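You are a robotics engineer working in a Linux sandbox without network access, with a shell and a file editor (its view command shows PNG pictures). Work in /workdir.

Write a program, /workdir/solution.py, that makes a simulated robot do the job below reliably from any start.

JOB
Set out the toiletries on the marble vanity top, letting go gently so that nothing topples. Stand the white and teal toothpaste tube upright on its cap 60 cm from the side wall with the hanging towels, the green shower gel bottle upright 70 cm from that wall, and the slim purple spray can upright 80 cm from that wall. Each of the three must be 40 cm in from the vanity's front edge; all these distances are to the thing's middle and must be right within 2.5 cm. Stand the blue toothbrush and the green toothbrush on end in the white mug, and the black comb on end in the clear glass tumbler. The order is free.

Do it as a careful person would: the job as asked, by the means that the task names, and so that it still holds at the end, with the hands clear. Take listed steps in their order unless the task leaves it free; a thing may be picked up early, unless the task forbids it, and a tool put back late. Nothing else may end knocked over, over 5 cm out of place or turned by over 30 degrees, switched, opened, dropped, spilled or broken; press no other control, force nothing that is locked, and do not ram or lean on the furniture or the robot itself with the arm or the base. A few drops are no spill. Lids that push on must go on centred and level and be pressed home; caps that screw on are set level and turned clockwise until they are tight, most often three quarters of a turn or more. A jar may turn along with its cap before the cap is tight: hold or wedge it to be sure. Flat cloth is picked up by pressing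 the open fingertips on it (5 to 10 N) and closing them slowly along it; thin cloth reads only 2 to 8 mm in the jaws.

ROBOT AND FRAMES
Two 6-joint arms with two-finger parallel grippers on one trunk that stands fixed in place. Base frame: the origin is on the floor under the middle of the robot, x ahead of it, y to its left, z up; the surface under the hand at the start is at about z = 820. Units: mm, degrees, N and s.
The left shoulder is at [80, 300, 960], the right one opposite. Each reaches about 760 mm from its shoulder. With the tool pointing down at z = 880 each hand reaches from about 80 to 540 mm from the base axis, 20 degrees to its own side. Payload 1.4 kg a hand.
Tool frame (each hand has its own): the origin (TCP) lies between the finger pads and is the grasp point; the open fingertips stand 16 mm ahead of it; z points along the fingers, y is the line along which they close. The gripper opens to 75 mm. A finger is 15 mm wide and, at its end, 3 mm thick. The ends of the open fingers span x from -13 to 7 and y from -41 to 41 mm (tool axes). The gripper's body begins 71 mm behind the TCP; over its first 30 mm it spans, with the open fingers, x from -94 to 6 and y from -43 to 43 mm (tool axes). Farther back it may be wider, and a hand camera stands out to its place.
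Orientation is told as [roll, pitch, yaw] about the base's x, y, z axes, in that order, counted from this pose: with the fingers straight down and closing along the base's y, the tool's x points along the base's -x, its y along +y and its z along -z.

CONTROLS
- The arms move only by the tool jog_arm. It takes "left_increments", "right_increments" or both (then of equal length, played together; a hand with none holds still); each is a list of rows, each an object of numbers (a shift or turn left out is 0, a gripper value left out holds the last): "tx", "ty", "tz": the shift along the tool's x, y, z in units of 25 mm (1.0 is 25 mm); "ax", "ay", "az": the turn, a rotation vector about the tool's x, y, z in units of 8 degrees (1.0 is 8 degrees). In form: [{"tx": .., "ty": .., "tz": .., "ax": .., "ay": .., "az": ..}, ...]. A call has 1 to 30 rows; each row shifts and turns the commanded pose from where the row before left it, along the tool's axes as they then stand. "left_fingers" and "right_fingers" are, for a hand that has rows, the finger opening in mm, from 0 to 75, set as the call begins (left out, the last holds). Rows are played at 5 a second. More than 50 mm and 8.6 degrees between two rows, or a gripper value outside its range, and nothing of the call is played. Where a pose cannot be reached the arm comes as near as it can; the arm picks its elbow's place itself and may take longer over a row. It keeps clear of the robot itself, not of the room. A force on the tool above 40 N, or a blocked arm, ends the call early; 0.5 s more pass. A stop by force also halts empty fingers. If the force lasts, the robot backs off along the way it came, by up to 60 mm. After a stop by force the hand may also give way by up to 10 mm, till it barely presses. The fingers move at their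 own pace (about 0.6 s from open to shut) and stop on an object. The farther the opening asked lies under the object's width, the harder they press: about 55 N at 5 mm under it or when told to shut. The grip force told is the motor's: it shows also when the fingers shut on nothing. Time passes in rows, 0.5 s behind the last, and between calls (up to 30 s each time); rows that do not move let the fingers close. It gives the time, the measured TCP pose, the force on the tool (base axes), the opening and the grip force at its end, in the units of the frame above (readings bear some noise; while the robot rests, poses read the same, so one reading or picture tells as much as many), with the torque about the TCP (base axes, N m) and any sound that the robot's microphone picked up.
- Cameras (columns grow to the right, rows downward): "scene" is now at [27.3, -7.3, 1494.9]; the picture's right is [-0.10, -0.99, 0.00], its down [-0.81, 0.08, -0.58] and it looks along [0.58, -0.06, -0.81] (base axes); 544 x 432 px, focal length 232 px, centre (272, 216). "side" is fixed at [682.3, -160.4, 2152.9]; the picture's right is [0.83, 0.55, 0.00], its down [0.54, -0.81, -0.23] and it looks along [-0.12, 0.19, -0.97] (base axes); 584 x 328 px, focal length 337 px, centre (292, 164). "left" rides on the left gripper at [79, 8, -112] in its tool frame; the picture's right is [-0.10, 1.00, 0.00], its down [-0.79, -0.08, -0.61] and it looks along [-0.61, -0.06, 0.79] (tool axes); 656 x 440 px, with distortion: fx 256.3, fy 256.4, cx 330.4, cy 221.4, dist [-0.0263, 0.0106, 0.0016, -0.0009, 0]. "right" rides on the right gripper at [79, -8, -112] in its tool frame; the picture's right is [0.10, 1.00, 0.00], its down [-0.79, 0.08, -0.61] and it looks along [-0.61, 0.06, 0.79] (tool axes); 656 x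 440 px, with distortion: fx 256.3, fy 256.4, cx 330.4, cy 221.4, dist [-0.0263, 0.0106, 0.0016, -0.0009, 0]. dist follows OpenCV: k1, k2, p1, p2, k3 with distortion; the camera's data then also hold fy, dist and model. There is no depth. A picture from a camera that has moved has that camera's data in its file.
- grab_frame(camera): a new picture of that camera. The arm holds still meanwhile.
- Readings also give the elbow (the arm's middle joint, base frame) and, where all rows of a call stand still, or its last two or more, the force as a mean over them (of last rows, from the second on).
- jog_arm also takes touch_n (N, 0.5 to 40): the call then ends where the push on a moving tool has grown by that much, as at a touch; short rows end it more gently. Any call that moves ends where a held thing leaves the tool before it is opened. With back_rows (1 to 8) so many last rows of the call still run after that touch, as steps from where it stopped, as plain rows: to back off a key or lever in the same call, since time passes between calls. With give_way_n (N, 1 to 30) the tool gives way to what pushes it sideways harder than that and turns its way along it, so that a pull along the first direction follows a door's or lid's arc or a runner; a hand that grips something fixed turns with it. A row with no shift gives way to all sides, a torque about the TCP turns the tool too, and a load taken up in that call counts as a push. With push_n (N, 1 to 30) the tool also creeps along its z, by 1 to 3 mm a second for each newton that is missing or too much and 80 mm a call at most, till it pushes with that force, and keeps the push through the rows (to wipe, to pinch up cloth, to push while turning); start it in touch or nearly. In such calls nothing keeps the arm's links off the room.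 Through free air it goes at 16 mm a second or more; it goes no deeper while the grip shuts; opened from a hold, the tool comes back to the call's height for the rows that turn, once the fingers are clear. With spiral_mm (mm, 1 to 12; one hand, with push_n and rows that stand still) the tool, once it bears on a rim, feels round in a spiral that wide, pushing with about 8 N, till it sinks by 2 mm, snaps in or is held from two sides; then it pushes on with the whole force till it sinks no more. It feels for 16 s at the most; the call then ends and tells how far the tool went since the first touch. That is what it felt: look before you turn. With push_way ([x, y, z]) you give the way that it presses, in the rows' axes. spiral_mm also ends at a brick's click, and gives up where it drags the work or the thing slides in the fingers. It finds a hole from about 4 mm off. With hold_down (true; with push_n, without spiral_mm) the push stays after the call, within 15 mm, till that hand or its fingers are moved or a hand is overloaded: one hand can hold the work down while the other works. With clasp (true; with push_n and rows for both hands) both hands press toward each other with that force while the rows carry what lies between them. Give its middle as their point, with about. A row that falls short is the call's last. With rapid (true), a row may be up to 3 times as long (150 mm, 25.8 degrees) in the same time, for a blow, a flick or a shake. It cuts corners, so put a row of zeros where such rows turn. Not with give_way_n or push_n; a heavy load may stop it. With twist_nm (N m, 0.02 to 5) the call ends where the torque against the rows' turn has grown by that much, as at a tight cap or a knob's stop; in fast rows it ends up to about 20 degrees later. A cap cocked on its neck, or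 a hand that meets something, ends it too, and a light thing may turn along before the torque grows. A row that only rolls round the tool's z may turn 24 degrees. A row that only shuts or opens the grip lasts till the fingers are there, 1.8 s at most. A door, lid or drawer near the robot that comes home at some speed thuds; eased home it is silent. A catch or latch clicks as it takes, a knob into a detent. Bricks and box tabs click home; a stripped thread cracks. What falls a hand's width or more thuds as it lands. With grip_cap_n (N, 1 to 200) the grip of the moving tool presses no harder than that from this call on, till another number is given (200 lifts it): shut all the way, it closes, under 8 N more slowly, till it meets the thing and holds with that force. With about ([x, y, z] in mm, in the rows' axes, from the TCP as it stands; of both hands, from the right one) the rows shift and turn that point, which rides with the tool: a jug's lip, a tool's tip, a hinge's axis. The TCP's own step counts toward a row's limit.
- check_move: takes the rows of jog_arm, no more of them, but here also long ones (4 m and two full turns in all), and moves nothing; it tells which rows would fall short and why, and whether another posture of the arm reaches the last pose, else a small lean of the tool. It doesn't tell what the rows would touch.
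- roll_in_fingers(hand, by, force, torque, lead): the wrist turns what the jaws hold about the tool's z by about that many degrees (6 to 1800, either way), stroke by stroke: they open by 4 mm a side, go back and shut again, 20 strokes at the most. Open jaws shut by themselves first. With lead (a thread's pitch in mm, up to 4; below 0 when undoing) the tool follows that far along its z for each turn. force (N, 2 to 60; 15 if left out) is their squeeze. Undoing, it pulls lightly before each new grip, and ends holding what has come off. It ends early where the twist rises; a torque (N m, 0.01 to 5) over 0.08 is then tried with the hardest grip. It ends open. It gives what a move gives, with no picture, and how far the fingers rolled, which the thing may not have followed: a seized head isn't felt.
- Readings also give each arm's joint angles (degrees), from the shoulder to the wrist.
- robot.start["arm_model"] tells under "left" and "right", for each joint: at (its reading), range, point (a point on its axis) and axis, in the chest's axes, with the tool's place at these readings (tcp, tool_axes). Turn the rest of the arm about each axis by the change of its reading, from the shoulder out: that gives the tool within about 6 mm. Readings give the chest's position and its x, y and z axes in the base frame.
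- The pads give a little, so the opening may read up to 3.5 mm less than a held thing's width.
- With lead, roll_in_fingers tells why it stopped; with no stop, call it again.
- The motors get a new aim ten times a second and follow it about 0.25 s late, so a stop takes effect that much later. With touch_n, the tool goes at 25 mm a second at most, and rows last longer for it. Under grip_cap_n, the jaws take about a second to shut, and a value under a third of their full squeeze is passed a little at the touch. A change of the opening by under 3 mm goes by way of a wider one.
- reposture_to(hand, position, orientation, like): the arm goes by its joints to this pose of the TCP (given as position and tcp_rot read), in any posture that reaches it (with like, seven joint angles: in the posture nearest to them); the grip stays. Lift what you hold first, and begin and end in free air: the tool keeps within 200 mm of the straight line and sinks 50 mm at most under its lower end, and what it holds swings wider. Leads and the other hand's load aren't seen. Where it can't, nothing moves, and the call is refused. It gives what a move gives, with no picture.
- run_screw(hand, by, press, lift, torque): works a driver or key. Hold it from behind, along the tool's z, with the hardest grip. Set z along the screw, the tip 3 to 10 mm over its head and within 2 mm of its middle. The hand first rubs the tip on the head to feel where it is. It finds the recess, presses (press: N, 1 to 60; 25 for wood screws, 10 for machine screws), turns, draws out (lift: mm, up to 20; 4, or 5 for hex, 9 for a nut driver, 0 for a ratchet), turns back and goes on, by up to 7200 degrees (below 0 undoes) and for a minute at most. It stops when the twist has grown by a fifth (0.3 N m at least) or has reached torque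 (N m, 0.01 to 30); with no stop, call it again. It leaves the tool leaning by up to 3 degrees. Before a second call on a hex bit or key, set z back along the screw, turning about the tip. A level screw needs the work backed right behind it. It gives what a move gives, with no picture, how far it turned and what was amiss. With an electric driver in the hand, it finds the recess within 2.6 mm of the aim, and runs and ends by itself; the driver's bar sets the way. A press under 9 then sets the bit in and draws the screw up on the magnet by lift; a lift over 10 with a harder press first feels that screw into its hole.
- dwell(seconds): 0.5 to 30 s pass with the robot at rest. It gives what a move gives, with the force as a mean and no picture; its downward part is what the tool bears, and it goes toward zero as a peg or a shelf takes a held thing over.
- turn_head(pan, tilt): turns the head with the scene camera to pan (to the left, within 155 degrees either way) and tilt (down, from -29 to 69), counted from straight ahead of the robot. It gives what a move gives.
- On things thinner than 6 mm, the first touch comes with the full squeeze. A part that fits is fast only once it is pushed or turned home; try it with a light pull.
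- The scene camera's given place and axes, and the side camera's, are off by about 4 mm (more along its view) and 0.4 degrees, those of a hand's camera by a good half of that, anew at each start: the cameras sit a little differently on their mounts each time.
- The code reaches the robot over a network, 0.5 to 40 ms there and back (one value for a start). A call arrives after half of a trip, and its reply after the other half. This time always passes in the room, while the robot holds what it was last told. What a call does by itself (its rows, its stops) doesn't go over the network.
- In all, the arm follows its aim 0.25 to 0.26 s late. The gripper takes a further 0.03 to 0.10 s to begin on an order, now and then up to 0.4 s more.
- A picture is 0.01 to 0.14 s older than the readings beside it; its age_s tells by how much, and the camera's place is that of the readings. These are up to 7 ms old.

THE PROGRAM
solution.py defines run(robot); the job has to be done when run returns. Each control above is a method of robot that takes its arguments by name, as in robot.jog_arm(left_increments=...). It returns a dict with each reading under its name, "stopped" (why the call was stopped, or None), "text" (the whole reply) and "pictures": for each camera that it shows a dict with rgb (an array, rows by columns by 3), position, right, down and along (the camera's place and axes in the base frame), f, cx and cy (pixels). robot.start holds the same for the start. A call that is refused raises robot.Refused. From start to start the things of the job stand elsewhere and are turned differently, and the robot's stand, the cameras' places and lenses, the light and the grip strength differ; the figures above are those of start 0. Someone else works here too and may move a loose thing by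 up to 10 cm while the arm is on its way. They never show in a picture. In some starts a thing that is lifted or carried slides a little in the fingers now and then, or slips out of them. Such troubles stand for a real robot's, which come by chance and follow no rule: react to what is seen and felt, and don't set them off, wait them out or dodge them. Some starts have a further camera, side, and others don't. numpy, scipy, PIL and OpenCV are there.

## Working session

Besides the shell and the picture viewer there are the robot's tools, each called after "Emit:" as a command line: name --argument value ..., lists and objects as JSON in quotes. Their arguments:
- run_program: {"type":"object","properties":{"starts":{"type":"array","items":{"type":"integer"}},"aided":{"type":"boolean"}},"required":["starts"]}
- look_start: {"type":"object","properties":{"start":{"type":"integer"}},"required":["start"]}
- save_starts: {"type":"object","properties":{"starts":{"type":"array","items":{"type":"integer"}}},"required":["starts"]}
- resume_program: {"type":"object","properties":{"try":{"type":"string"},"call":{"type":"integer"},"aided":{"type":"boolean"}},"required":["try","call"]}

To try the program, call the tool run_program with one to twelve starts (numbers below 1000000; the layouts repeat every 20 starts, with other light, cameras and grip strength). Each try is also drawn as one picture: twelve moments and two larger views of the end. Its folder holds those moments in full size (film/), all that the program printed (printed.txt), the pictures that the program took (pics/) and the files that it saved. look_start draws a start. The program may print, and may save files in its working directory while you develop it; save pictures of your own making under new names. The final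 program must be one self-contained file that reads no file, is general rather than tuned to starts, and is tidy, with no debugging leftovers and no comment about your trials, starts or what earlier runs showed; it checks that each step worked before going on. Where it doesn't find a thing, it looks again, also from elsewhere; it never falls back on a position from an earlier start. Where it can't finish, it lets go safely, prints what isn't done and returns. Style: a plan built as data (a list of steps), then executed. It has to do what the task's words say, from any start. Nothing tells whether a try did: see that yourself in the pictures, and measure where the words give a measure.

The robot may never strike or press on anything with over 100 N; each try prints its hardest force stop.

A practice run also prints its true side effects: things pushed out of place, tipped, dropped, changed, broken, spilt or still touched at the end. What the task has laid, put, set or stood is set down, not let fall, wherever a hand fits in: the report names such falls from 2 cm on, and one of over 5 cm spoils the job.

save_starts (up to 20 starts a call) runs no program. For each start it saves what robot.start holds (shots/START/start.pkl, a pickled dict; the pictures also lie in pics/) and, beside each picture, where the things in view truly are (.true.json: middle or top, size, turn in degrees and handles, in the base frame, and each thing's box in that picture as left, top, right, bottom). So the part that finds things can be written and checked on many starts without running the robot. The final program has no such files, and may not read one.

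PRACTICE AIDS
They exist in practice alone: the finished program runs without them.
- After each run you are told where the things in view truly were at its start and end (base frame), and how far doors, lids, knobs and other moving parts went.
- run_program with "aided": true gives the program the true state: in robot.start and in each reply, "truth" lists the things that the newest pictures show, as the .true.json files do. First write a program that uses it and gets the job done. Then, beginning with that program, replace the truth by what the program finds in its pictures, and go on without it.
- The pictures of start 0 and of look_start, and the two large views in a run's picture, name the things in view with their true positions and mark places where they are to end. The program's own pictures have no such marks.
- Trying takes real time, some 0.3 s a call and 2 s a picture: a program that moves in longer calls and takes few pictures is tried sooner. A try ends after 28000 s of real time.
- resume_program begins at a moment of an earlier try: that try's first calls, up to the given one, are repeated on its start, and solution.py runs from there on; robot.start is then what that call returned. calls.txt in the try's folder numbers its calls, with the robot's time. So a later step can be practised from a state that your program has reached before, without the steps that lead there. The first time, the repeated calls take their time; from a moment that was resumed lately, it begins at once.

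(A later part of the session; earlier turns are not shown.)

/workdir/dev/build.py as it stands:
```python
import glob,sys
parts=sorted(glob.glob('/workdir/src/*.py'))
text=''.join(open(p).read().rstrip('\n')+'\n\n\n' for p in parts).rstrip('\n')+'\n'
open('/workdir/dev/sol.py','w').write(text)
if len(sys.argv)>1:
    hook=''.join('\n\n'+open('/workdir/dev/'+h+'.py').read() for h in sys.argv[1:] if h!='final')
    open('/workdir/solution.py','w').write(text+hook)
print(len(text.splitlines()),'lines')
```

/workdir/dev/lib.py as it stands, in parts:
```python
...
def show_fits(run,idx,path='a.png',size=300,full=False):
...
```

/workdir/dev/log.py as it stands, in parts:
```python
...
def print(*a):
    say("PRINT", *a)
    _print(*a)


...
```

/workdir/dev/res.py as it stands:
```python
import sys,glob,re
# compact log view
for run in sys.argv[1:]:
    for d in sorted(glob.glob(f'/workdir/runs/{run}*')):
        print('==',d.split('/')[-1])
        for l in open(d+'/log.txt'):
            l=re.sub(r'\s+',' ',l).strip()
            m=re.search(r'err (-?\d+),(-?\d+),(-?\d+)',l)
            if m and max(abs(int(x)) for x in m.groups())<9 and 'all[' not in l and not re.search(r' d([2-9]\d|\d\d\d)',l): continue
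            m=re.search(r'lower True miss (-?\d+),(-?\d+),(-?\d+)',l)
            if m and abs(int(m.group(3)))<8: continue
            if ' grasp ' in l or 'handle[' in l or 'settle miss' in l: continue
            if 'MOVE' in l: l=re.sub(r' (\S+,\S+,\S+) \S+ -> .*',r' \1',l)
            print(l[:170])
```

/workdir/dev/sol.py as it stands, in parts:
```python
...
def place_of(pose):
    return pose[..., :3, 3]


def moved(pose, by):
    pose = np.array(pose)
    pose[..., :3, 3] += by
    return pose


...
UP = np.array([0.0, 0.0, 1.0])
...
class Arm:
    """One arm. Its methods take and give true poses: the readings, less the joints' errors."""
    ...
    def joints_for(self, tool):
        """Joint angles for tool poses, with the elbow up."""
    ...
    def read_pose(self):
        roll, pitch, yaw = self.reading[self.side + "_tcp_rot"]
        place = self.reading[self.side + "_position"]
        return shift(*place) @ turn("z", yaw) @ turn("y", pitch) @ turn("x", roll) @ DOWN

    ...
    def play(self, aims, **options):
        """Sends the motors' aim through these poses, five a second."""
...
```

Emit:
run_program --starts '[62,63,66,76]' --aided true

```text
start 62: the program ran to its end; ended at 1299 s after 894 calls; force stops 0; side effects: none; picture: runs/014_start62/film.png
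truly, at the start (base frame, mm): shower gel bottle middle [664.0, 374.0, 908.0], turned 0.0 degrees; vanity top top [880.0, 480.0, 820.0], turned -90.0 degrees; hair spray can middle [642.0, 201.0, 897.0], turned -147.0 degrees; toothpaste tube middle [482.0, 431.0, 902.0], turned 28.0 degrees; toothbrush middle [533.0, 162.0, 828.0], turned -59.0 degrees; mug middle [613.0, 8.0, 867.0], turned 4.0 degrees; toothbrush middle [450.0, 159.0, 828.0], turned -90.0 degrees; comb middle [443.0, -77.0, 822.0], turned 74.0 degrees; tumbler middle [577.0, -228.0, 866.0], turned -43.0 degrees; right vanity drawer middle [516.0, -278.0, 732.0], slid to 0.0 (shut 0.0, open 300.0); left vanity drawer middle [518.0, 710.0, 733.0], slid to 0.0 (shut 0.0, open 220.0); full flush button middle [-44.0, 837.0, 705.0], slid to -0.0 (shut 0.0, open 6.0); door lever middle [125.0, -619.0, 972.0], turned to -0.0 degrees (shut 0.0, open 35.0); half flush button middle [-66.0, 837.0, 705.0], slid to -0.0 (shut 0.0, open 6.0); nail brush middle [700.0, 589.0, 837.0], turned -90.0 degrees
truly, at the end (base frame, mm): shower gel bottle middle [802.0, 253.0, 908.0], turned 1.0 degrees; vanity top top [880.0, 480.0, 820.0], turned -90.0 degrees; hair spray can middle [537.0, -124.0, 897.0], turned 178.0 degrees; toothpaste tube middle [799.0, 353.0, 902.0], turned 5.0 degrees; toothbrush middle [609.0, -12.0, 910.0], turned -16.0 degrees; mug middle [613.0, 8.0, 867.0], turned 4.0 degrees; toothbrush middle [615.0, 4.0, 908.0], turned -20.0 degrees; comb middle [553.0, -231.0, 906.0], turned 5.0 degrees; tumbler middle [577.0, -228.0, 866.0], turned -42.0 degrees; door lever middle [125.0, -619.0, 972.0], turned to -0.0 degrees (shut 0.0, open 35.0); lid middle [537.0, -124.0, 964.0], turned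 178.0 degrees; right vanity drawer middle [516.0, -278.0, 732.0], slid to 0.0 (shut 0.0, open 300.0); middle vanity drawer middle [517.0, 260.0, 733.0], slid to 0.0 (shut 0.0, open 300.0)
truly, parts that move: right vanity drawer slides from 0 (shut) to 300 (open) mm: 0 at the start, 0 to 0 on the way, 0 at the end; left vanity drawer slides from 0 (shut) to 220 (open) mm: 0 at the start, 0 to 0 on the way, 0 at the end; full flush button slides from 0 (shut) to 6 (open) mm: -0 at the start, -0 to -0 on the way, -0 at the end; door lever turns from 0 (shut) to 35 (open) degrees: -0 at the start, -0 to -0 on the way, -0 at the end; half flush button slides from 0 (shut) to 6 (open) mm: -0 at the start, -0 to -0 on the way, -0 at the end; shower gel bottle flip lid turns from 0 (shut) to 150 (open) degrees: -0 at the start, -0 to -0 on the way, -0 at the end; light switch turns from -5 (shut) to 5 (open) degrees: 5 at the start, 5 to 5 on the way, 5 at the end; fan switch turns from -5 (shut) to 5 (open) degrees: -5 at the start, -5 to -5 on the way, -5 at the end
Trouble with the toothpaste tube: the toothpaste tube cannot be set down as it is held now.
Trouble with the toothpaste tube: the toothpaste tube cannot be set down as it is held now.
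Trouble with the shower gel: the shower gel cannot be set down as it is held now.
Trouble with the shower gel: the left hand stays 39 mm short of its aim.
Trouble with the shower gel: the left hand stays 37 mm short of its aim.
Trouble with the comb: the fingers stand at 0 mm and do not hold the comb.
Trouble with the comb: the comb is no longer as it was seen.
Trouble with the comb: the comb is no longer as it was seen.
Not done: spray can.

start 63: the program ran to its end; ended at 1116 s after 777 calls; force stops 0; side effects: none; picture: runs/014_start63/film.png
truly, at the start (base frame, mm): shower gel bottle middle [689.0, 267.0, 908.0], turned 0.0 degrees; vanity top top [830.0, 530.0, 820.0], turned -90.0 degrees; hair spray can middle [545.0, 73.0, 897.0], turned 14.0 degrees; toothpaste tube middle [585.0, 198.0, 902.0], turned -159.0 degrees; toothbrush middle [470.0, 55.0, 828.0], turned -90.0 degrees; mug middle [523.0, -188.0, 867.0], turned -137.0 degrees; toothbrush middle [400.0, 55.0, 828.0], turned -90.0 degrees; comb middle [373.0, -144.0, 822.0], turned -81.0 degrees; tumbler middle [526.0, -333.0, 866.0], turned 64.0 degrees; middle vanity drawer middle [467.0, 310.0, 733.0], slid to 0.0 (shut 0.0, open 300.0); right vanity drawer middle [466.0, -228.0, 732.0], slid to 0.0 (shut 0.0, open 300.0); lid middle [545.0, 73.0, 964.0], turned 14.0 degrees; shower gel bottle flip lid middle [689.0, 267.0, 1000.0], turned to -0.0 degrees (shut 0.0, open 150.0); nail brush middle [650.0, 485.0, 837.0], turned -90.0 degrees; door lever middle [75.0, -569.0, 972.0], turned to -0.0 degrees (shut 0.0, open 35.0)
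truly, at the end (base frame, mm): shower gel bottle middle [770.0, 272.0, 908.0], turned 16.0 degrees; vanity top top [830.0, 530.0, 820.0], turned -90.0 degrees; hair spray can middle [545.0, 73.0, 897.0], turned 14.0 degrees; toothpaste tube middle [752.0, 401.0, 902.0], turned -88.0 degrees; toothbrush middle [557.0, -169.0, 909.0], turned -12.0 degrees; mug middle [523.0, -188.0, 867.0], turned -138.0 degrees; toothbrush middle [564.0, -181.0, 920.0], turned -7.0 degrees; comb middle [550.0, -333.0, 906.0], turned -180.0 degrees; tumbler middle [526.0, -333.0, 866.0], turned 65.0 degrees; door lever middle [75.0, -569.0, 972.0], turned to -0.0 degrees (shut 0.0, open 35.0); middle vanity drawer middle [467.0, 310.0, 733.0], slid to 0.0 (shut 0.0, open 300.0); lid middle [545.0, 73.0, 964.0], turned 14.0 degrees; right vanity drawer middle [466.0, -228.0, 732.0], slid to 0.0 (shut 0.0, open 300.0)
truly, parts that move: middle vanity drawer slides from 0 (shut) to 300 (open) mm: 0 at the start, 0 to 0 on the way, 0 at the end; right vanity drawer slides from 0 (shut) to 300 (open) mm: 0 at the start, 0 to 0 on the way, 0 at the end; shower gel bottle flip lid turns from 0 (shut) to 150 (open) degrees: -0 at the start, -0 to -0 on the way, -0 at the end; door lever turns from 0 (shut) to 35 (open) degrees: -0 at the start, -0 to -0 on the way, -0 at the end; light switch turns from -5 (shut) to 5 (open) degrees: 5 at the start, 5 to 5 on the way, 5 at the end; fan switch turns from -5 (shut) to 5 (open) degrees: -5 at the start, -5 to -5 on the way, -5 at the end; latch bolt slides from 0 (shut) to 14 (open) mm: -0 at the start, -0 to -0 on the way, -0 at the end; left vanity drawer slides from 0 (shut) to 220 (open) mm: 0 at the start, 0 to 0 on the way, 0 at the end
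Trouble with the shower gel: the left arm halted: stopped in row 7 (left hand): the arm was blocked; the commanded pose is now the measured one.
Trouble with the shower gel: the left arm halted: stopped in row 7 (left hand): the arm was blocked; the commanded pose is now the measured one.
Trouble with the shower gel: the left arm halted: stopped in row 7 (left hand): the arm was blocked; the commanded pose is now the measured one.
Trouble with the shower gel: the left arm halted: stopped in row 5 (left hand): the arm was blocked; the commanded pose is now the measured one.
Trouble with the shower gel: the left arm halted: stopped in row 7 (left hand): the arm was blocked; the commanded pose is now the measured one.
Trouble with the shower gel: the left arm halted: stopped in row 7 (left hand): the arm was blocked; the commanded pose is now the measured one.
Trouble with the comb: the fingers stand at 0 mm and do not hold the comb.
Not done: spray can, shower gel.

start 66: the program ran to its end; ended at 737 s after 571 calls; force stops 0; side effects: none; picture: runs/014_start66/film.png
truly, at the start (base frame, mm): shower gel bottle middle [678.0, 548.0, 908.0], turned 0.0 degrees; vanity top top [830.0, 530.0, 820.0], turned -90.0 degrees; hair spray can middle [586.0, 370.0, 897.0], turned -81.0 degrees; toothpaste tube middle [388.0, 403.0, 902.0], turned -29.0 degrees; toothbrush middle [533.0, 268.0, 828.0], turned 18.0 degrees; mug middle [512.0, 101.0, 867.0], turned 13.0 degrees; toothbrush middle [400.0, 258.0, 828.0], turned -90.0 degrees; comb middle [400.0, 38.0, 822.0], turned -90.0 degrees; tumbler middle [519.0, -74.0, 866.0], turned 151.0 degrees; right vanity drawer middle [466.0, -228.0, 732.0], slid to 0.0 (shut 0.0, open 300.0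); left vanity drawer middle [468.0, 760.0, 733.0], slid to 0.0 (shut 0.0, open 220.0); middle vanity drawer middle [467.0, 310.0, 733.0], slid to 0.0 (shut 0.0, open 300.0); nail brush middle [650.0, 688.0, 837.0], turned -90.0 degrees; lid middle [586.0, 370.0, 964.0], turned -81.0 degrees
truly, at the end (base frame, mm): shower gel bottle middle [758.0, 304.0, 908.0], turned 13.0 degrees; vanity top top [830.0, 530.0, 820.0], turned -90.0 degrees; hair spray can middle [755.0, 204.0, 897.0], turned -119.0 degrees; toothpaste tube middle [751.0, 402.0, 902.0], turned 11.0 degrees; toothbrush middle [483.0, 71.0, 921.0], turned -88.0 degrees; mug middle [512.0, 101.0, 867.0], turned 13.0 degrees; toothbrush middle [493.0, 71.0, 910.0], turned -125.0 degrees; comb middle [539.0, -89.0, 906.0], turned 142.0 degrees; tumbler middle [519.0, -74.0, 866.0], turned 151.0 degrees; middle vanity drawer middle [467.0, 310.0, 733.0], slid to 0.0 (shut 0.0, open 300.0); right vanity drawer middle [466.0, -228.0, 732.0], slid to 0.0 (shut 0.0, open 300.0)
truly, parts that move: right vanity drawer slides from 0 (shut) to 300 (open) mm: 0 at the start, 0 to 0 on the way, 0 at the end; left vanity drawer slides from 0 (shut) to 220 (open) mm: 0 at the start, 0 to 0 on the way, 0 at the end; middle vanity drawer slides from 0 (shut) to 300 (open) mm: 0 at the start, 0 to 0 on the way, 0 at the end; door lever turns from 0 (shut) to 35 (open) degrees: -0 at the start, -0 to -0 on the way, -0 at the end; light switch turns from -5 (shut) to 5 (open) degrees: 5 at the start, 5 to 5 on the way, 5 at the end; fan switch turns from -5 (shut) to 5 (open) degrees: -5 at the start, -5 to -5 on the way, -5 at the end; latch bolt slides from 0 (shut) to 14 (open) mm: -0 at the start, -0 to -0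 on the way, -0 at the end; shower gel bottle flip lid turns from 0 (shut) to 150 (open) degrees: -0 at the start, -0 to -0 on the way, -0 at the end
Trouble with the comb: the comb is no longer as it was seen.
Trouble with the comb: the comb is no longer as it was seen.
All six things are in their places.

start 76: the program ran to its end; ended at 665 s after 522 calls; force stops 0; side effects: none; picture: runs/014_start76/film.png
truly, at the start (base frame, mm): shower gel bottle middle [672.0, 423.0, 908.0], turned 0.0 degrees; vanity top top [880.0, 480.0, 820.0], turned -90.0 degrees; hair spray can middle [624.0, 246.0, 897.0], turned 48.0 degrees; toothpaste tube middle [601.0, 345.0, 902.0], turned -152.0 degrees; toothbrush middle [520.0, 256.0, 828.0], turned -90.0 degrees; mug middle [617.0, 37.0, 867.0], turned 34.0 degrees; toothbrush middle [450.0, 256.0, 828.0], turned -90.0 degrees; comb middle [419.0, 56.0, 822.0], turned -92.0 degrees; tumbler middle [581.0, -148.0, 866.0], turned -36.0 degrees; right vanity drawer middle [516.0, -278.0, 732.0], slid to 0.0 (shut 0.0, open 300.0); left vanity drawer middle [518.0, 710.0, 733.0], slid to 0.0 (shut 0.0, open 220.0)
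truly, at the end (base frame, mm): shower gel bottle middle [803.0, 257.0, 908.0], turned 4.0 degrees; vanity top top [880.0, 480.0, 820.0], turned -90.0 degrees; hair spray can middle [805.0, 159.0, 897.0], turned 30.0 degrees; toothpaste tube middle [800.0, 355.0, 902.0], turned -160.0 degrees; toothbrush middle [581.0, 5.0, 918.0], turned -96.0 degrees; mug middle [617.0, 37.0, 867.0], turned 34.0 degrees; toothbrush middle [591.0, 6.0, 906.0], turned -115.0 degrees; comb middle [610.0, -156.0, 917.0], turned -13.0 degrees; tumbler middle [581.0, -149.0, 866.0], turned -34.0 degrees; latch bolt middle [210.0, -619.0, 972.0], slid to -0.0 (shut 0.0, open 14.0); middle vanity drawer middle [517.0, 260.0, 733.0], slid to 0.0 (shut 0.0, open 300.0); right vanity drawer middle [516.0, -278.0, 732.0], slid to 0.0 (shut 0.0, open 300.0)
truly, parts that move: right vanity drawer slides from 0 (shut) to 300 (open) mm: 0 at the start, 0 to 0 on the way, 0 at the end; left vanity drawer slides from 0 (shut) to 220 (open) mm: 0 at the start, 0 to 0 on the way, 0 at the end; full flush button slides from 0 (shut) to 6 (open) mm: -0 at the start, -0 to -0 on the way, -0 at the end; half flush button slides from 0 (shut) to 6 (open) mm: -0 at the start, -0 to -0 on the way, -0 at the end; middle vanity drawer slides from 0 (shut) to 300 (open) mm: 0 at the start, 0 to 0 on the way, 0 at the end; door lever turns from 0 (shut) to 35 (open) degrees: -0 at the start, -0 to -0 on the way, -0 at the end; light switch turns from -5 (shut) to 5 (open) degrees: 5 at the start, 5 to 5 on the way, 5 at the end; fan switch turns from -5 (shut) to 5 (open) degrees: -5 at the start, -5 to -5 on the way, -5 at the end
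Trouble with the comb: the comb is no longer as it was seen.
All six things are in their places.
```

```bash
cd /workdir; python dev/res.py 014_start62 014_start63 | cut -c1-140
```

```text
== 014_start62
59 #47 room 1,2,-4
59 #47 all[0] sho 2,-1,0 y0 | spr 2,-1,0 | too 4,-1,0 y1 | mug 2,-1,0 y-4 | tum 5,-1,0 | nai 7,7,0 y1 | com 0,-1,0 a0 | gre 1,0,-3 h1,0,1 | 
59 #47 MOVE shower gel left 18/30 669,374,931
148 #98 MOVE toothpaste tube left 15/13 489,432,920
180 #119 PRINT Trouble with the toothpaste tube: the toothpaste tube cannot be set down as it is held now.
219 #159 MOVE toothpaste tube left 14/12 492,430,920
256 #180 PRINT Trouble with the toothpaste tube: the toothpaste tube cannot be set down as it is held now.
295 #222 MOVE spray can left 24/38 648,200,931
377 #274 MOVE shower gel left 17/16 613,402,932
413 #296 PRINT Trouble with the shower gel: the shower gel cannot be set down as it is held now.
454 #338 MOVE shower gel left 12/19 620,399,920
504 #366 PRINT Trouble with the shower gel: the left hand stays 39 mm short of its aim.
547 #407 MOVE shower gel left 12/19 629,397,920
596 #434 PRINT Trouble with the shower gel: the left hand stays 37 mm short of its aim.
642 #479 MOVE shower gel left 12/19 637,396,920
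709 #526 MOVE toothpaste tube left 15/21 495,427,920
771 #573 MOVE comb right 14/25 450,-53,836
820 #595 PRINT Trouble with the comb: the fingers stand at 0 mm and do not hold the comb.
840 #612 MOVE comb right 5/12 465,-141,835
871 #619 near[30] comb v2 err -4,3,0 a0 q64 s1.4 d40
871 #619 PRINT Trouble with the comb: the comb is no longer as it was seen.
887 #633 MOVE comb right 0/8 457,-165,835
924 #640 PRINT Trouble with the comb: the comb is no longer as it was seen.
940 #654 MOVE comb right -1/5 457,-165,835
1042 #725 MOVE green toothbrush left 20/16 453,142,836
1149 #803 MOVE blue toothbrush left 15/6 542,149,836
1254 #880 cup[51] blue v3 err 10,-1,-2 h7,-8,-1 q69 s0.4
1299 #894 PRINT Not done: spray can.
1299 #894 END real 2184 s {'turn_head': '74,91,0,0', 'dwell': '150,193,0,0', 'grab_frame': '150,228,0,150', 'jog_arm': '520,1173,1893,0'}
== 014_start63
59 #47 room 3,7,-7
59 #47 all[0] sho 4,0,0 y-1 | spr 3,1,0 | too 7,-1,0 y6 | mug 5,0,0 y137 | tum 1,3,0 | nai 9,4,0 y6 | com 2,1,0 a1 | gre 3,2,-3 h3,2,1 | blu
59 #47 MOVE toothpaste tube left 13/25 594,194,932
149 #95 MOVE shower gel left 24/38 696,267,932
181 #116 !! jog_arm {'stopped': 'stopped in row 7 (left hand): the arm was blocked; the commanded pose is now the measured one'}
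181 #116 PRINT Trouble with the shower gel: the left arm halted: stopped in row 7 (left hand): the arm was blocked; the commanded pose is no
222 #156 MOVE shower gel left 24/38 707,269,932
262 #179 !! jog_arm {'stopped': 'stopped in row 7 (left hand): the arm was blocked; the commanded pose is now the measured one'}
262 #179 PRINT Trouble with the shower gel: the left arm halted: stopped in row 7 (left hand): the arm was blocked; the commanded pose is no
303 #219 MOVE shower gel left 24/38 719,268,932
343 #242 !! jog_arm {'stopped': 'stopped in row 7 (left hand): the arm was blocked; the commanded pose is now the measured one'}
343 #242 PRINT Trouble with the shower gel: the left arm halted: stopped in row 7 (left hand): the arm was blocked; the commanded pose is no
384 #281 MOVE shower gel left 24/38 733,266,932
424 #304 !! jog_arm {'stopped': 'stopped in row 5 (left hand): the arm was blocked; the commanded pose is now the measured one'}
424 #304 PRINT Trouble with the shower gel: the left arm halted: stopped in row 5 (left hand): the arm was blocked; the commanded pose is no
464 #343 MOVE shower gel left 24/38 748,266,932
506 #368 !! jog_arm {'stopped': 'stopped in row 7 (left hand): the arm was blocked; the commanded pose is now the measured one'}
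506 #368 PRINT Trouble with the shower gel: the left arm halted: stopped in row 7 (left hand): the arm was blocked; the commanded pose is no
547 #409 MOVE shower gel left 23/38 765,268,932
588 #432 !! jog_arm {'stopped': 'stopped in row 7 (left hand): the arm was blocked; the commanded pose is now the measured one'}
588 #432 PRINT Trouble with the shower gel: the left arm halted: stopped in row 7 (left hand): the arm was blocked; the commanded pose is no
632 #475 MOVE comb right 19/32 373,-119,836
690 #494 PRINT Trouble with the comb: the fingers stand at 0 mm and do not hold the comb.
709 #510 MOVE comb right 19/32 373,-119,836
776 #535 grip[25] comb v2 err -9,-1,-3 a83 was -10,-1,1 a83
807 #569 lower True miss 2,0,-10 0,-1,0 lag 6,2,17 F -2,0,3
819 #579 cup[29] comb v2 err -52,-4,13 a29 q62 s1.2
819 #579 MOVE green toothbrush left 20/15 407,37,836
875 #604 lower True miss 1,0,-10 0,0,0 lag 12,-2,21 F -3,2,6
945 #669 MOVE blue toothbrush left 17/22 474,36,836
999 #695 lower True miss 1,-1,-8 0,0,0 lag 12,-4,20 F 2,-2,6
1014 #706 near[38] mug v3 err -9,-1,0 y3 q43 s2.0 d10
1116 #777 PRINT Not done: spray can, shower gel.
1116 #777 END real 1899 s {'turn_head': '63,77,0,0', 'dwell': '131,172,0,0', 'grab_frame': '131,196,0,131', 'jog_arm': '452,949,1576,0'}
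```

```bash
cd /workdir; grep -A22 "^#109 " runs/014_start63/jogs.txt | cut -c1-170 | head -24; grep -n "grasp" runs/014_start63/log.txt | head -12 | tr '\n' ';'
```

```text
#109 l rows 8 read 577,272,984 rot 70,-86,-69 q 6,18,0,131,-57,96,-4 F 0,1,3 gap 74.9 lag 1,2,6 aimq -6,18,131,-58,7,4
#110 l rows 1 read 576,270,976 rot 66,-86,-65 q 6,19,0,132,-58,96,-4 F 0,1,-1 gap 74.9 lag 1,3,5 aimq -6,19,132,-58,7,4
#111 l rows 6 read 612,268,973 rot 66,-86,-66 q 6,25,0,122,-56,96,-4 F -4,1,1 gap 74.9 lag -1,1,4 aimq -6,26,122,-55,7,4
#112 l rows 1 read 616,269,974 rot 66,-85,-65 q 6,26,0,121,-55,96,-4 F -4,0,1 gap 74.9 lag -1,0,4 aimq -6,26,121,-54,7,4
#113 l rows 7 read 674,268,968 rot 68,-85,-67 q 5,36,0,105,-49,96,-4 F -7,0,1 gap 74.9 lag -2,-1,5 aimq -5,37,104,-49,5,4
#114 l rows 7 read 674,269,968 rot 68,-85,-67 q 5,36,0,105,-49,96,-4 F -5,0,1 gap 40.9 lag -1,-1,5 aimq -5,37,104,-49,5,4
#115 l rows 8 read 670,269,972 rot 37,-82,-37 q 5,34,0,103,-40,96,-4 F 1,-1,-5 gap 40.9 lag -4,0,-32 aimq -5,32,102,-41,5,4
#116 l rows 7 read 667,269,972 rot 30,-80,-29 q 5,32,0,102,-36,96,-4 F 1,0,-1 gap 40.9 PATH 677,266,937 ['695,268,972 3/8']
#117 l rows 4 read 677,273,997 rot 50,-84,-45 q 6,33,0,100,-40,100,-4 F -5,1,-2 gap 40.9 lag -5,2,-11 aimq -6,33,99,-41,11,3
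#118 l rows 4 read 682,271,1010 rot 67,-86,-62 q 6,33,0,99,-40,101,-4 F -4,1,-3 gap 40.9 lag -4,3,-10 aimq -6,34,98,-41,12,3
#119 l rows 1 read 683,271,1006 rot 69,-86,-64 q 6,34,0,99,-41,101,-4 F -2,0,0 gap 40.9 lag -2,3,-6 aimq -6,34,98,-43,12,3
#120 l rows 1 read 685,271,1001 rot 73,-86,-67 q 6,35,0,99,-43,101,-4 F 0,1,0 gap 40.9 lag 0,2,-4 aimq -6,35,99,-44,11,3
#121 l rows 1 read 683,271,994 rot 67,-86,-62 q 6,35,0,100,-44,101,-4 F 0,1,0 gap 40.9 lag -1,2,-4 aimq -6,35,100,-45,11,3
#122 l rows 1 read 683,271,987 rot 68,-86,-62 q 6,36,0,100,-45,101,-4 F 3,1,0 gap 40.9 lag 0,2,-4 aimq -6,36,101,-46,11,3
#123 l rows 1 read 683,270,984 rot 68,-86,-63 q 6,36,0,100,-45,101,-3 F 1,1,-2 gap 40.9 lag 1,2,-3 aimq -6,36,101,-46,11,3
#124 l rows 1 read 682,270,979 rot 65,-86,-60 q 6,37,0,101,-46,101,-3 F 0,0,0 gap 40.9 lag 0,2,-4 aimq -6,37,101,-47,11,3
#125 l rows 1 read 683,271,976 rot 66,-86,-60 q 6,37,0,101,-47,101,-3 F 1,0,0 gap 40.9 lag 1,2,-3 aimq -6,37,102,-48,11,3
#126 l rows 1 read 682,271,972 rot 65,-86,-60 q 6,38,0,101,-47,101,-3 F 1,0,0 gap 40.9 lag 1,2,-3 aimq -6,37,102,-48,11,3
#127 l rows 1 read 683,270,968 rot 68,-86,-63 q 6,38,0,102,-48,101,-3 F -1,0,1 gap 40.9 lag 1,1,-2 aimq -6,38,102,-49,11,3
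#128 l rows 1 read 683,270,969 rot 73,-86,-68 q 6,38,0,102,-49,101,-3 F -1,0,-2 gap 40.9 lag 1,1,2 aimq -6,38,102,-49,11,3
#129 l rows 1 read 684,271,968 rot 78,-86,-72 q 6,38,0,102,-50,101,-4 F -2,0,1 gap 40.9 lag 2,1,6 aimq -6,39,102,-50,11,3
#130 l rows 1 read 684,271,968 rot 79,-86,-74 q 6,39,0,102,-50,101,-3 F -2,0,2 gap 40.9 lag 3,1,10 aimq -6,39,102,-50,11,3
#131 l rows 1 read 684,272,968 rot 80,-86,-75 q 6,39,0,102,-50,101,-4 F -4,0,2 gap 40.9 lag 3,2,13 aimq -6,39,103,-49,11,3
7: 115 #66    grasp 51.4 z932;13: 176 #114    grasp 40.9 z932;21: 258 #177    grasp 41.8 z931;29: 339 #240    grasp 41.8 z931;37: 418 #301    grasp 41.8 z932;46: 501 #366    grasp 42.0 z928;54: 583 #430    grasp 40.9 z931;62: 686 #492    grasp 51.4 z830;67: 764 #527    grasp 50.0 z829;77: 878 #605    grasp 9.2 z826;87:1001 #696    grasp 9.6 z826;
```

```bash
cd /workdir; grep -A14 "^#357 " runs/014_start62/jogs.txt | cut -c1-170 | head -14; sed -n 3,40p runs/014_start62/log.txt | grep -v PRINT | cut -c1-120 | head -34
```

```text
#357 l rows 7 read 629,406,913 rot -1,-80,36 q -2,38,0,108,-43,123,7 F -2,-1,0 gap 40.3 lag 0,0,5 aimq 2,38,107,-42,33,-7
#358 l rows 7 read 619,406,915 rot 11,-75,25 q -2,35,0,107,-34,123,7 F -1,0,-4 gap 40.3 lag -9,-1,-32 aimq 2,33,105,-35,33,-7
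#359 l rows 7 read 628,406,944 rot 5,-78,30 q -2,33,0,105,-33,123,7 F -1,0,-6 gap 40.3 lag -9,-1,-41 aimq 2,31,103,-36,33,-7
#360 l rows 4 read 631,406,956 rot -1,-80,36 q -2,32,0,105,-35,123,7 F 3,0,-4 gap 40.3 lag -7,-1,-37 aimq 2,31,104,-38,33,-7
PATH 621,404,963 ['735,256,1010 -3/8', '805,251,960 -3/8']
#361 l rows 17 read 813,261,959 rot -8,-79,5 q 3,75,0,25,1,90,2 F -4,1,-2 gap 40.3 lag -5,6,-42 aimq -3,73,24,-3,-1,-1
#362 l rows 1 read 816,254,962 rot -10,-81,5 q 3,75,0,25,-1,88,1 F 6,0,-1 gap 40.3 lag -3,6,-32 aimq -3,74,24,-4,-2,-1
#363 l rows 1 read 811,252,942 rot -7,-78,2 q 3,74,0,29,-1,88,1 F 10,0,-4 gap 40.3 lag -6,5,-45 aimq -4,73,26,-3,-2,-1
#364 l rows 4 read 808,253,918 rot -6,-75,1 q 3,77,0,26,3,88,1 F 7,-1,-3 gap 40.3 lag -6,3,-25 aimq -3,77,24,0,-2,-1
#365 l rows 6 read 809,253,917 rot -5,-75,1 q 3,77,0,27,1,88,1 F 3,0,0 gap 40.3 lag -4,2,-5 aimq -3,78,24,1,-1,-1
#366 l rows 6 read 810,254,917 rot -6,-76,1 q 3,77,0,27,0,88,1 F 2,0,-1 gap 40.3 lag -4,2,-18 aimq -3,77,24,0,-1,-1
PATH 802,252,921 ['622,400,1010 34/8', '622,400,960 34/8']
#367 l rows 18 read 634,399,948 rot 4,-78,30 q -2,33,0,104,-32,121,7 F 0,-1,0 gap 40.3 lag -8,-2,-21 aimq 2,33,103,-35,32,-7
#368 l rows 1 read 633,401,950 rot -1,-79,35 q -2,33,0,105,-36,121,7 F 1,-1,-3 gap 40.3 lag -7,-4,-23 aimq 2,32,104,-39,32,-7
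  59 #47    handle[1] mug v15 err 2,-1,0 y136 
  59 #47 MOVE shower gel left 18/30 669,374,931 14/22 -> 603,402,931 50/22 None
  96 #54    near[2] showe v2 err -1,0,0 y0 q77 s1.3 d3
 103 #60    near[3] showe v2 err -2,2,0 y0 q99 s0.9 d2
 116 #68    grasp 43.3 z931
 136 #88    lower True miss 2,0,1 0,-1,-1 lag -1,-1,8 F -1,0,2
 148 #98    near[4] showe v2 err 0,3,0 y-2 q80 s1.3 d4
 148 #98 MOVE toothpaste tube left 15/13 489,432,920 21/8 -> 804,352,920 11/8 None
 158 #105    near[5] tooth v2 err 4,5,0 y-1 q73 s1.1 d5
 164 #111    near[6] tooth v2 err 5,5,0 y-3 q81 s1.0 d0
 176 #117    grasp 20.5 z916
 192 #135    lower True miss 3,1,0 0,-2,0 lag 4,2,11 F -1,-1,4
 205 #145    near[7] tooth v2 err 5,5,0 y-4 q74 s1.1 d2
 219 #159 MOVE toothpaste tube left 14/12 492,430,920 20/8 -> 804,352,920 11/8 None
 233 #166    near[8] tooth v2 err 5,4,0 y-2 q83 s1.2 d3
 240 #172    near[9] tooth v2 err 4,5,0 y-3 q80 s1.0 d1
 252 #178    grasp 20.1 z918
 269 #198    lower True miss 3,0,0 0,-2,0 lag 2,2,11 F -2,-1,4
 281 #208    near[10] tooth v2 err 5,3,0 y4 q75 s1.2 d3
 295 #222 MOVE spray can left 24/38 648,200,931 -7/14 -> 533,-127,931 -42/14 None
 321 #229    near[11] spray v2 err 1,-2,0 q72 s1.5 d2
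 328 #235    near[12] spray v2 err 0,-1,0 q82 s1.1 d1
 341 #243    grasp 46.4 z931
 363 #262    lower True miss 2,-2,2 0,-2,0 lag 2,-1,15 F -2,2,4
 377 #274    near[13] spray v3 err -2,-2,0 q66 s2.4 d3
 377 #274 MOVE shower gel left 17/16 613,402,932 52/8 -> 804,251,932 -3/8 None
 391 #281    near[14] showe v2 err 0,2,0 y-1 q87 s1.3 d4
 397 #287    near[15] showe v2 err 0,2,0 y-1 q94 s1.0 d0
 409 #294    grasp 42.7 z931
 427 #314    lower True miss 2,1,0 0,-1,-1 lag -2,2,7 F 0,0,2
 439 #324    near[16] showe v2 err -1,3,0 y-2 q86 s1.3 d1
 454 #338 MOVE shower gel left 12/19 620,399,920 36/8 -> 804,251,920 -3/8 None
 470 #345    near[17] showe v2 err -1,1,0 y0 q85 s1.1 d3
 476 #351    near[18] showe v2 err -2,3,0 y-1 q82 s0.8 d2
```

```bash
cd /workdir; cat > dev/exp1.py <<'EOF'
def run(robot):
    np.set_printoptions(precision=1, suppress=True, linewidth=200)
    robot.start = dict(robot.start, pictures={"left": robot.grab_frame(camera="left")["pictures"]["left"]})
    arm = Arm(robot, "left")
    arm.aim = moved(arm.aim, (1, 1, -5))
    for dz in [10] * 9 + [-10] * 3:
        try:
            arm.play([moved(arm.aim, dz * UP)])
        except Trouble as t:
            print(t)
        r = arm.reading
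        print(place_of(arm.read_pose()), "lag", place_of(arm.read_pose()) - place_of(arm.aim), "dq", (arm.joints_for(arm.read_pose()) - arm.joints_for(arm.aim))[1:4], "q4", r["left_joint angles"][4], "F", r["left_wrist_force"], r["left_ft_torque"][1])
EOF
python dev/build.py exp1
```

```text
1823 lines
```

Emit:
resume_program --try "014_start63" --call 114

```text
start 63: the program ran to its end; ended at 186 s after 13 calls; force stops 0; side effects: shower gel is still touched; picture: runs/015_start63/film.png
truly, at the start (base frame, mm): shower gel bottle middle [689.0, 267.0, 908.0], turned 0.0 degrees; vanity top top [830.0, 530.0, 820.0], turned -90.0 degrees; hair spray can middle [545.0, 73.0, 897.0], turned 14.0 degrees; toothpaste tube middle [585.0, 198.0, 902.0], turned -159.0 degrees; toothbrush middle [470.0, 55.0, 828.0], turned -90.0 degrees; mug middle [523.0, -188.0, 867.0], turned -137.0 degrees; toothbrush middle [400.0, 55.0, 828.0], turned -90.0 degrees; comb middle [373.0, -144.0, 822.0], turned -81.0 degrees; tumbler middle [526.0, -333.0, 866.0], turned 64.0 degrees; middle vanity drawer middle [467.0, 310.0, 733.0], slid to 0.0 (shut 0.0, open 300.0); right vanity drawer middle [466.0, -228.0, 732.0], slid to 0.0 (shut 0.0, open 300.0); lid middle [545.0, 73.0, 964.0], turned 14.0 degrees; shower gel bottle flip lid middle [689.0, 267.0, 1000.0], turned to -0.0 degrees (shut 0.0, open 150.0); nail brush middle [650.0, 485.0, 837.0], turned -90.0 degrees; door lever middle [75.0, -569.0, 972.0], turned to -0.0 degrees (shut 0.0, open 35.0)
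truly, at the end (base frame, mm): shower gel bottle middle [681.0, 267.0, 939.0], turned 0.0 degrees; vanity top top [830.0, 530.0, 820.0], turned -90.0 degrees; hair spray can middle [545.0, 73.0, 897.0], turned 14.0 degrees; toothpaste tube middle [753.0, 400.0, 902.0], turned -88.0 degrees; toothbrush middle [470.0, 55.0, 828.0], turned -90.0 degrees; mug middle [523.0, -188.0, 867.0], turned -137.0 degrees; toothbrush middle [400.0, 55.0, 828.0], turned -90.0 degrees; comb middle [373.0, -144.0, 822.0], turned -81.0 degrees; tumbler middle [526.0, -333.0, 866.0], turned 64.0 degrees; shower gel bottle flip lid middle [689.0, 265.0, 1031.0], turned to -0.0 degrees (shut 0.0, open 150.0); lid middle [545.0, 73.0, 964.0], turned 14.0 degrees; nail brush middle [650.0, 485.0, 837.0], turned -90.0 degrees; middle vanity drawer middle [467.0, 310.0, 733.0], slid to 0.0 (shut 0.0, open 300.0); right vanity drawer middle [466.0, -228.0, 732.0], slid to 0.0 (shut 0.0, open 300.0)
truly, parts that move: middle vanity drawer slides from 0 (shut) to 300 (open) mm: 0 at the start, 0 to 0 on the way, 0 at the end; right vanity drawer slides from 0 (shut) to 300 (open) mm: 0 at the start, 0 to 0 on the way, 0 at the end; shower gel bottle flip lid turns from 0 (shut) to 150 (open) degrees: -0 at the start, -0 to -0 on the way, -0 at the end; door lever turns from 0 (shut) to 35 (open) degrees: -0 at the start, -0 to -0 on the way, -0 at the end; left vanity drawer slides from 0 (shut) to 220 (open) mm: 0 at the start, 0 to 0 on the way, 0 at the end
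[674.6 269.  969.4] lag [-0.5 -0.7 -3.5] dq [ 0.3  0.2 -0.2] q4 -48.5 F [-0.3, -0.8, -2.5] -0.22
[674.5 268.4 970.6] lag [ -0.6  -1.3 -12.3] dq [1.  0.2 0.2] q4 -46.3 F [2.5, -0.5, -4.3] -0.25
[673.  269.  971.2] lag [ -2.1  -0.7 -21.7] dq [1.3 0.4 1.1] q4 -43.6 F [-1.3, -0.2, -4.8] -0.24
[671.8 269.1 972.2] lag [ -3.3  -0.6 -30.7] dq [1.7 0.5 2.2] q4 -40.6 F [0.8, -0.5, -6.2] -0.18
[670.6 269.3 972.7] lag [ -4.5  -0.4 -40.2] dq [2.1 0.7 3.1] q4 -37.6 F [0.5, -0.3, -4.9] -0.14
[669.2 268.7 976.5] lag [ -5.9  -1.  -46.4] dq [2.3 0.9 3.9] q4 -35.0 F [0.8, -0.8, -6.5] -0.12
[670.7 268.1 987.6] lag [ -4.4  -1.6 -45.3] dq [2.4 0.6 4. ] q4 -33.0 F [-0.2, 0.5, -7.2] -0.17
[671.5 268.8 996.7] lag [ -3.6  -0.9 -46.2] dq [2.5 0.5 4.1] q4 -30.9 F [3.6, -1.3, -6.7] -0.16
[ 672.8  268.3 1007.3] lag [ -2.3  -1.4 -45.6] dq [2.6 0.2 4.1] q4 -28.8 F [-1.1, 0.2, -5.9] -0.13
[ 673.5  268.7 1009.1] lag [ -1.6  -1.  -33.8] dq [ 1.8 -0.7  5. ] q4 -29.9 F [4.3, -0.4, -2.3] 0.04
[ 672.3  269.1 1005.8] lag [ -2.8  -0.6 -27.1] dq [ 1.  -0.7  5.3] q4 -31.6 F [1.0, -1.0, -1.2] 0.03
[ 671.3  269.  1000.5] lag [ -3.8  -0.7 -22.4] dq [ 0.5 -0.6  5.5] q4 -33.5 F [0.1, -0.2, 0.1] 0.06
```

```bash
cd /workdir; for s in 66 76 62 63; do echo == $s; grep -n -A7 "MOVE comb" runs/014_start$s/log.txt | cut -c1-130 | grep -v "cup\[\|--\|mug\|green\|tumbl" | head -20; done; grep -A3 "MOVE comb" runs/0{09,10}*/log.txt | grep grasp | cut -c1-80
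```

```text
== 66
23- 287 #202    near[11] comb v2 err -2,0,0 a1 q77 s0.9 d4
24- 287 #202 PRINT Trouble with the comb: the comb is no longer as it was seen.
25: 303 #216 MOVE comb left 11/21 400,46,836 68/90 -> 478,409,836 68/90 None
26- 321 #224    near[12] comb v2 err -3,0,0 a1 q84 s1.2 d3
27- 334 #238    lower True miss 1,-1,-3 -1,0,0 lag 2,-2,16 F 3,-2,7
28- 337 #239    grasp 39.3 z833
29- 352 #248    grip[13] comb v2 err -2,3,0 a1 was -2,4,0 a1
30- 364 #262    lower True miss 0,0,-1 0,0,0 lag 0,2,26 F 2,0,11
31- 374 #271    near[14] comb v2 err -3,4,0 a0 q78 s1.2 d1
33- 387 #278    near[15] comb v2 err -2,-2,0 a0 q98 s1.3 d6
34- 387 #278 PRINT Trouble with the comb: the comb is no longer as it was seen.
36- 416 #299    near[16] comb v2 err -2,-3,0 a0 q91 s1.4 d2
37- 429 #313    lower True miss 0,0,-5 0,0,0 lag 1,0,19 F -1,0,6
38- 432 #314    grasp 39.1 z831
39- 446 #322    grip[17] comb v2 err -3,-2,0 a82 was -5,-1,3 a82
41- 458 #331    grip[19] comb v3 err -2,0,-1 a30 was -1,1,-1 a30
== 76
23- 288 #202    near[11] comb v2 err -5,2,0 a0 q65 s1.3 d3
24- 288 #202 PRINT Trouble with the comb: the comb is no longer as it was seen.
25- 305 #216 MOVE shower gel left 10/17 815,260,920 2/8 -> 802,254,920 -3/8 None
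26- 321 #225    near[12] showe v3 err -3,-5,0 y-2 q75 s2.3 d8
27- 330 #233    near[13] showe v3 err 2,-1,0 y-2 q84 s1.6 d5
28- 344 #240    grasp 41.0 z915
29- 367 #264    lower True miss 1,0,1 0,-1,0 lag -1,1,-5 F -12,0,1
32- 390 #281    near[15] comb v2 err -5,3,0 a0 q67 s1.3 d8
33- 400 #290    lower True miss 0,0,-3 -1,0,0 lag 3,-1,19 F 2,-2,7
34- 407 #291    grasp 42.1 z832
35- 418 #299    grip[16] comb v2 err -6,-4,-2 a1 was -8,-3,-1 a0
37- 429 #308    grip[18] comb v3 err -5,-5,-1 a2 was -8,-4,-4 a2
== 62
64- 803 #581    near[29] comb v2 err -3,-3,0 a0 q88 s1.3 d3
65- 815 #594    lower True miss 0,0,-3 0,0,0 lag -1,-1,22 F 2,3,9
66- 820 #595    grasp 0.1 z834
67- 820 #595 PRINT Trouble with the comb: the fingers stand at 0 mm and do not hold the comb.
68: 840 #612 MOVE comb right 5/12 465,-141,835 76/66 -> 459,-398,835 76/66 None
69- 871 #619    near[30] comb v2 err -4,3,0 a0 q64 s1.4 d40
70- 871 #619 PRINT Trouble with the comb: the comb is no longer as it was seen.
72- 924 #640    near[31] comb v2 err -4,3,0 a0 q60 s1.4 d3
73- 924 #640 PRINT Trouble with the comb: the comb is no longer as it was seen.
75- 972 #661    near[32] comb v2 err -3,2,0 a0 q63 s1.4 d4
76- 983 #673    lower True miss 1,1,-3 0,1,0 lag 6,2,25 F -5,-4,11
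77- 987 #674    grasp 39.3 z831
78- 999 #682    grip[33] comb v2 err -3,-3,2 a44 was -7,-3,0 a46
80-1009 #689    grip[35] comb v2 err -4,-1,-6 a1 was -5,-1,-1 a1
== 63
60- 670 #482    near[23] comb v2 err 0,-2,0 a2 q53 s1.0 d4
61- 680 #491    lower True miss 1,0,-6 0,0,0 lag 5,3,17 F 2,3,10
62- 686 #492    grasp 51.4 z830
63- 690 #494 PRINT Trouble with the comb: the fingers stand at 0 mm and do not hold the comb.
65- 748 #517    near[24] comb v2 err 0,-2,0 a3 q55 s0.9 d2
66- 757 #526    lower True miss 1,1,-6 0,0,0 lag 6,3,17 F 0,1,10
67- 764 #527    grasp 50.0 z829
68- 776 #535    grip[25] comb v2 err -9,-1,-3 a83 was -10,-1,1 a83
70- 786 #542    grip[27] comb v2 err -5,3,-7 a28 was -7,3,-8 a28
runs/009_start49/log.txt- 306 #218    grasp 39.3 z833
runs/009_start55/log.txt- 386 #304    grasp 39.2 z831
runs/010_start42/log.txt- 272 #176    grasp 39.0 z831
runs/010_start50/log.txt- 292 #206    grasp 38.9 z832
runs/010_start57/log.txt- 383 #277    grasp 39.6 z833
```

```bash
cd /workdir; grep -A9 "^#488 " runs/014_start63/jogs.txt | cut -c1-150 | head -8;  grep -A5 "^#525 " runs/014_start63/jogs.txt | cut -c1-150; echo; grep -A7 "^#589 " runs/014_start62/jogs.txt | cut -c1-150; sed -n 490,494p runs/014_start63/calls.txt; grep "MOVE comb" runs/014_start6[23]/log.txt | cut -c1-120; cd dev; python -c "
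from lib import *
show_fits('014_start63',[23,25,27],size=260)"
```

```text
#488 r rows 1 read 367,-117,834 rot 0,-3,99 q 36,28,0,103,47,87,-63 F 2,1,2 gap 63.7 lag 3,3,6 aimq 36,29,104,47,3,-63
#489 r rows 1 read 368,-117,834 rot 0,-3,99 q 36,28,0,103,47,87,-64 F -1,2,6 gap 63.9 lag 4,3,10 aimq 36,29,104,46,3,-63
#490 r rows 1 read 368,-117,834 rot 0,-3,99 q 36,28,0,103,47,87,-63 F 2,2,7 gap 63.9 lag 4,3,14 aimq 36,30,104,45,3,-63
#491 r rows 1 read 368,-117,833 rot 0,-3,99 q 36,28,0,103,47,87,-63 F 2,3,10 gap 63.9 lag 5,3,17 aimq 36,30,105,45,3,-63
#492 r rows 7 read 370,-116,833 rot -1,-3,99 q 36,28,0,103,46,88,-63 F -2,0,8 gap 51.4 lag 7,4,17 aimq 36,30,105,45,3,-63
#493 r rows 8 read 361,-121,852 rot 2,-2,99 q 36,27,0,101,53,87,-63 F 5,3,-1 gap 26.9 lag -2,0,-4 aimq 36,26,101,53,3,-63
#494 r rows 5 read 370,-116,872 rot -1,-3,99 q 36,25,0,98,54,87,-63 F -1,0,-2 gap 0.2 lag -2,0,-5 aimq 36,24,99,54,3,-63
#495 r rows 2 read 370,-116,873 rot -1,-4,99 q 36,25,0,98,54,87,-63 F 0,1,-1 gap 64.2 lag -1,1,-3 aimq 36,24,99,54,3,-63
#525 r rows 1 read 367,-118,834 rot 0,-3,100 q 36,28,0,103,47,87,-64 F 2,2,9 gap 64.1 lag 5,3,13 aimq 36,29,105,45,3,-64
#526 r rows 1 read 367,-118,833 rot 0,-3,100 q 36,28,0,104,47,88,-64 F 0,1,10 gap 64.1 lag 6,3,17 aimq 36,30,105,44,3,-64
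#527 r rows 7 read 369,-118,832 rot -2,-3,99 q 36,28,0,104,46,88,-63 F -4,-2,7 gap 50.0 lag 8,3,16 aimq 36,30,105,44,3,-64
#528 r rows 8 read 360,-122,851 rot 1,-2,100 q 36,26,0,102,52,87,-64 F 0,2,-2 gap 38.7 lag -1,-1,-5 aimq 36,26,101,52,3,-64
#529 r rows 5 read 367,-117,872 rot -1,-3,100 q 36,24,0,99,54,88,-63 F -2,-3,-2 gap 38.7 lag -2,1,-5 aimq 36,24,99,54,2,-63
PATH 368,-118,869 ['412,-443,1045 -3/50']

#589 r rows 1 read 452,-54,844 rot 0,-8,78 q 34,49,0,65,60,84,-44 F -2,-2,0 gap 64.0 lag 1,-1,6 aimq 34,50,65,60,6,-44
#590 r rows 1 read 451,-55,840 rot 0,-8,78 q 34,50,0,65,60,84,-44 F -2,-3,2 gap 64.0 lag 0,-1,7 aimq 34,50,65,59,6,-44
#591 r rows 1 read 452,-55,840 rot 0,-8,78 q 34,50,0,65,60,84,-44 F -3,-1,3 gap 64.0 lag -1,-2,11 aimq 34,51,65,58,6,-44
#592 r rows 1 read 452,-54,840 rot 0,-8,78 q 34,50,0,65,60,84,-44 F 5,4,6 gap 63.8 lag -1,-1,15 aimq 34,51,66,58,6,-44
#593 r rows 1 read 452,-55,839 rot 0,-8,78 q 34,50,0,65,59,85,-44 F 3,2,8 gap 63.6 lag -1,-1,18 aimq 34,51,66,57,6,-44
#594 r rows 1 read 453,-55,839 rot -1,-8,78 q 34,50,0,65,59,85,-44 F 2,3,9 gap 63.6 lag -1,-1,22 aimq 34,52,66,56,6,-44
#595 r rows 7 read 457,-51,840 rot -2,-9,79 q 34,49,0,65,58,85,-44 F 0,-1,7 gap 0.1 lag 4,3,23 aimq 34,52,66,56,6,-44
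#596 r rows 2 read 450,-49,840 rot 0,-9,78 q 34,49,0,65,59,84,-44 F -2,1,7 gap 63.0 lag -3,5,23 aimq 34,52,66,56,6,-44
490 678.8 s jog_arm
491 679.5 s jog_arm
492 686.3 s jog_arm
493 688.4 s jog_arm
494 690.0 s jog_arm
runs/014_start62/log.txt: 771 #573 MOVE comb right 14/25 450,-53,836 74/82 -> 597,-226,945 7/6 tumbler
runs/014_start62/log.txt: 840 #612 MOVE comb right 5/12 465,-141,835 76/66 -> 459,-398,835 76/66 None
runs/014_start62/log.txt: 887 #633 MOVE comb right 0/8 457,-165,835 71/66 -> 537,-232,945 8/9 tumbler
runs/014_start62/log.txt: 940 #654 MOVE comb right -1/5 457,-165,835 71/66 -> 538,-233,945 7/9 tumbler
runs/014_start63/log.txt: 632 #475 MOVE comb right 19/32 373,-119,836 -73/90 -> 543,-331,947 -3/14 tumbler
runs/014_start63/log.txt: 709 #510 MOVE comb right 19/32 373,-119,836 131/90 -> 543,-331,947 -3/14 tumbler
```

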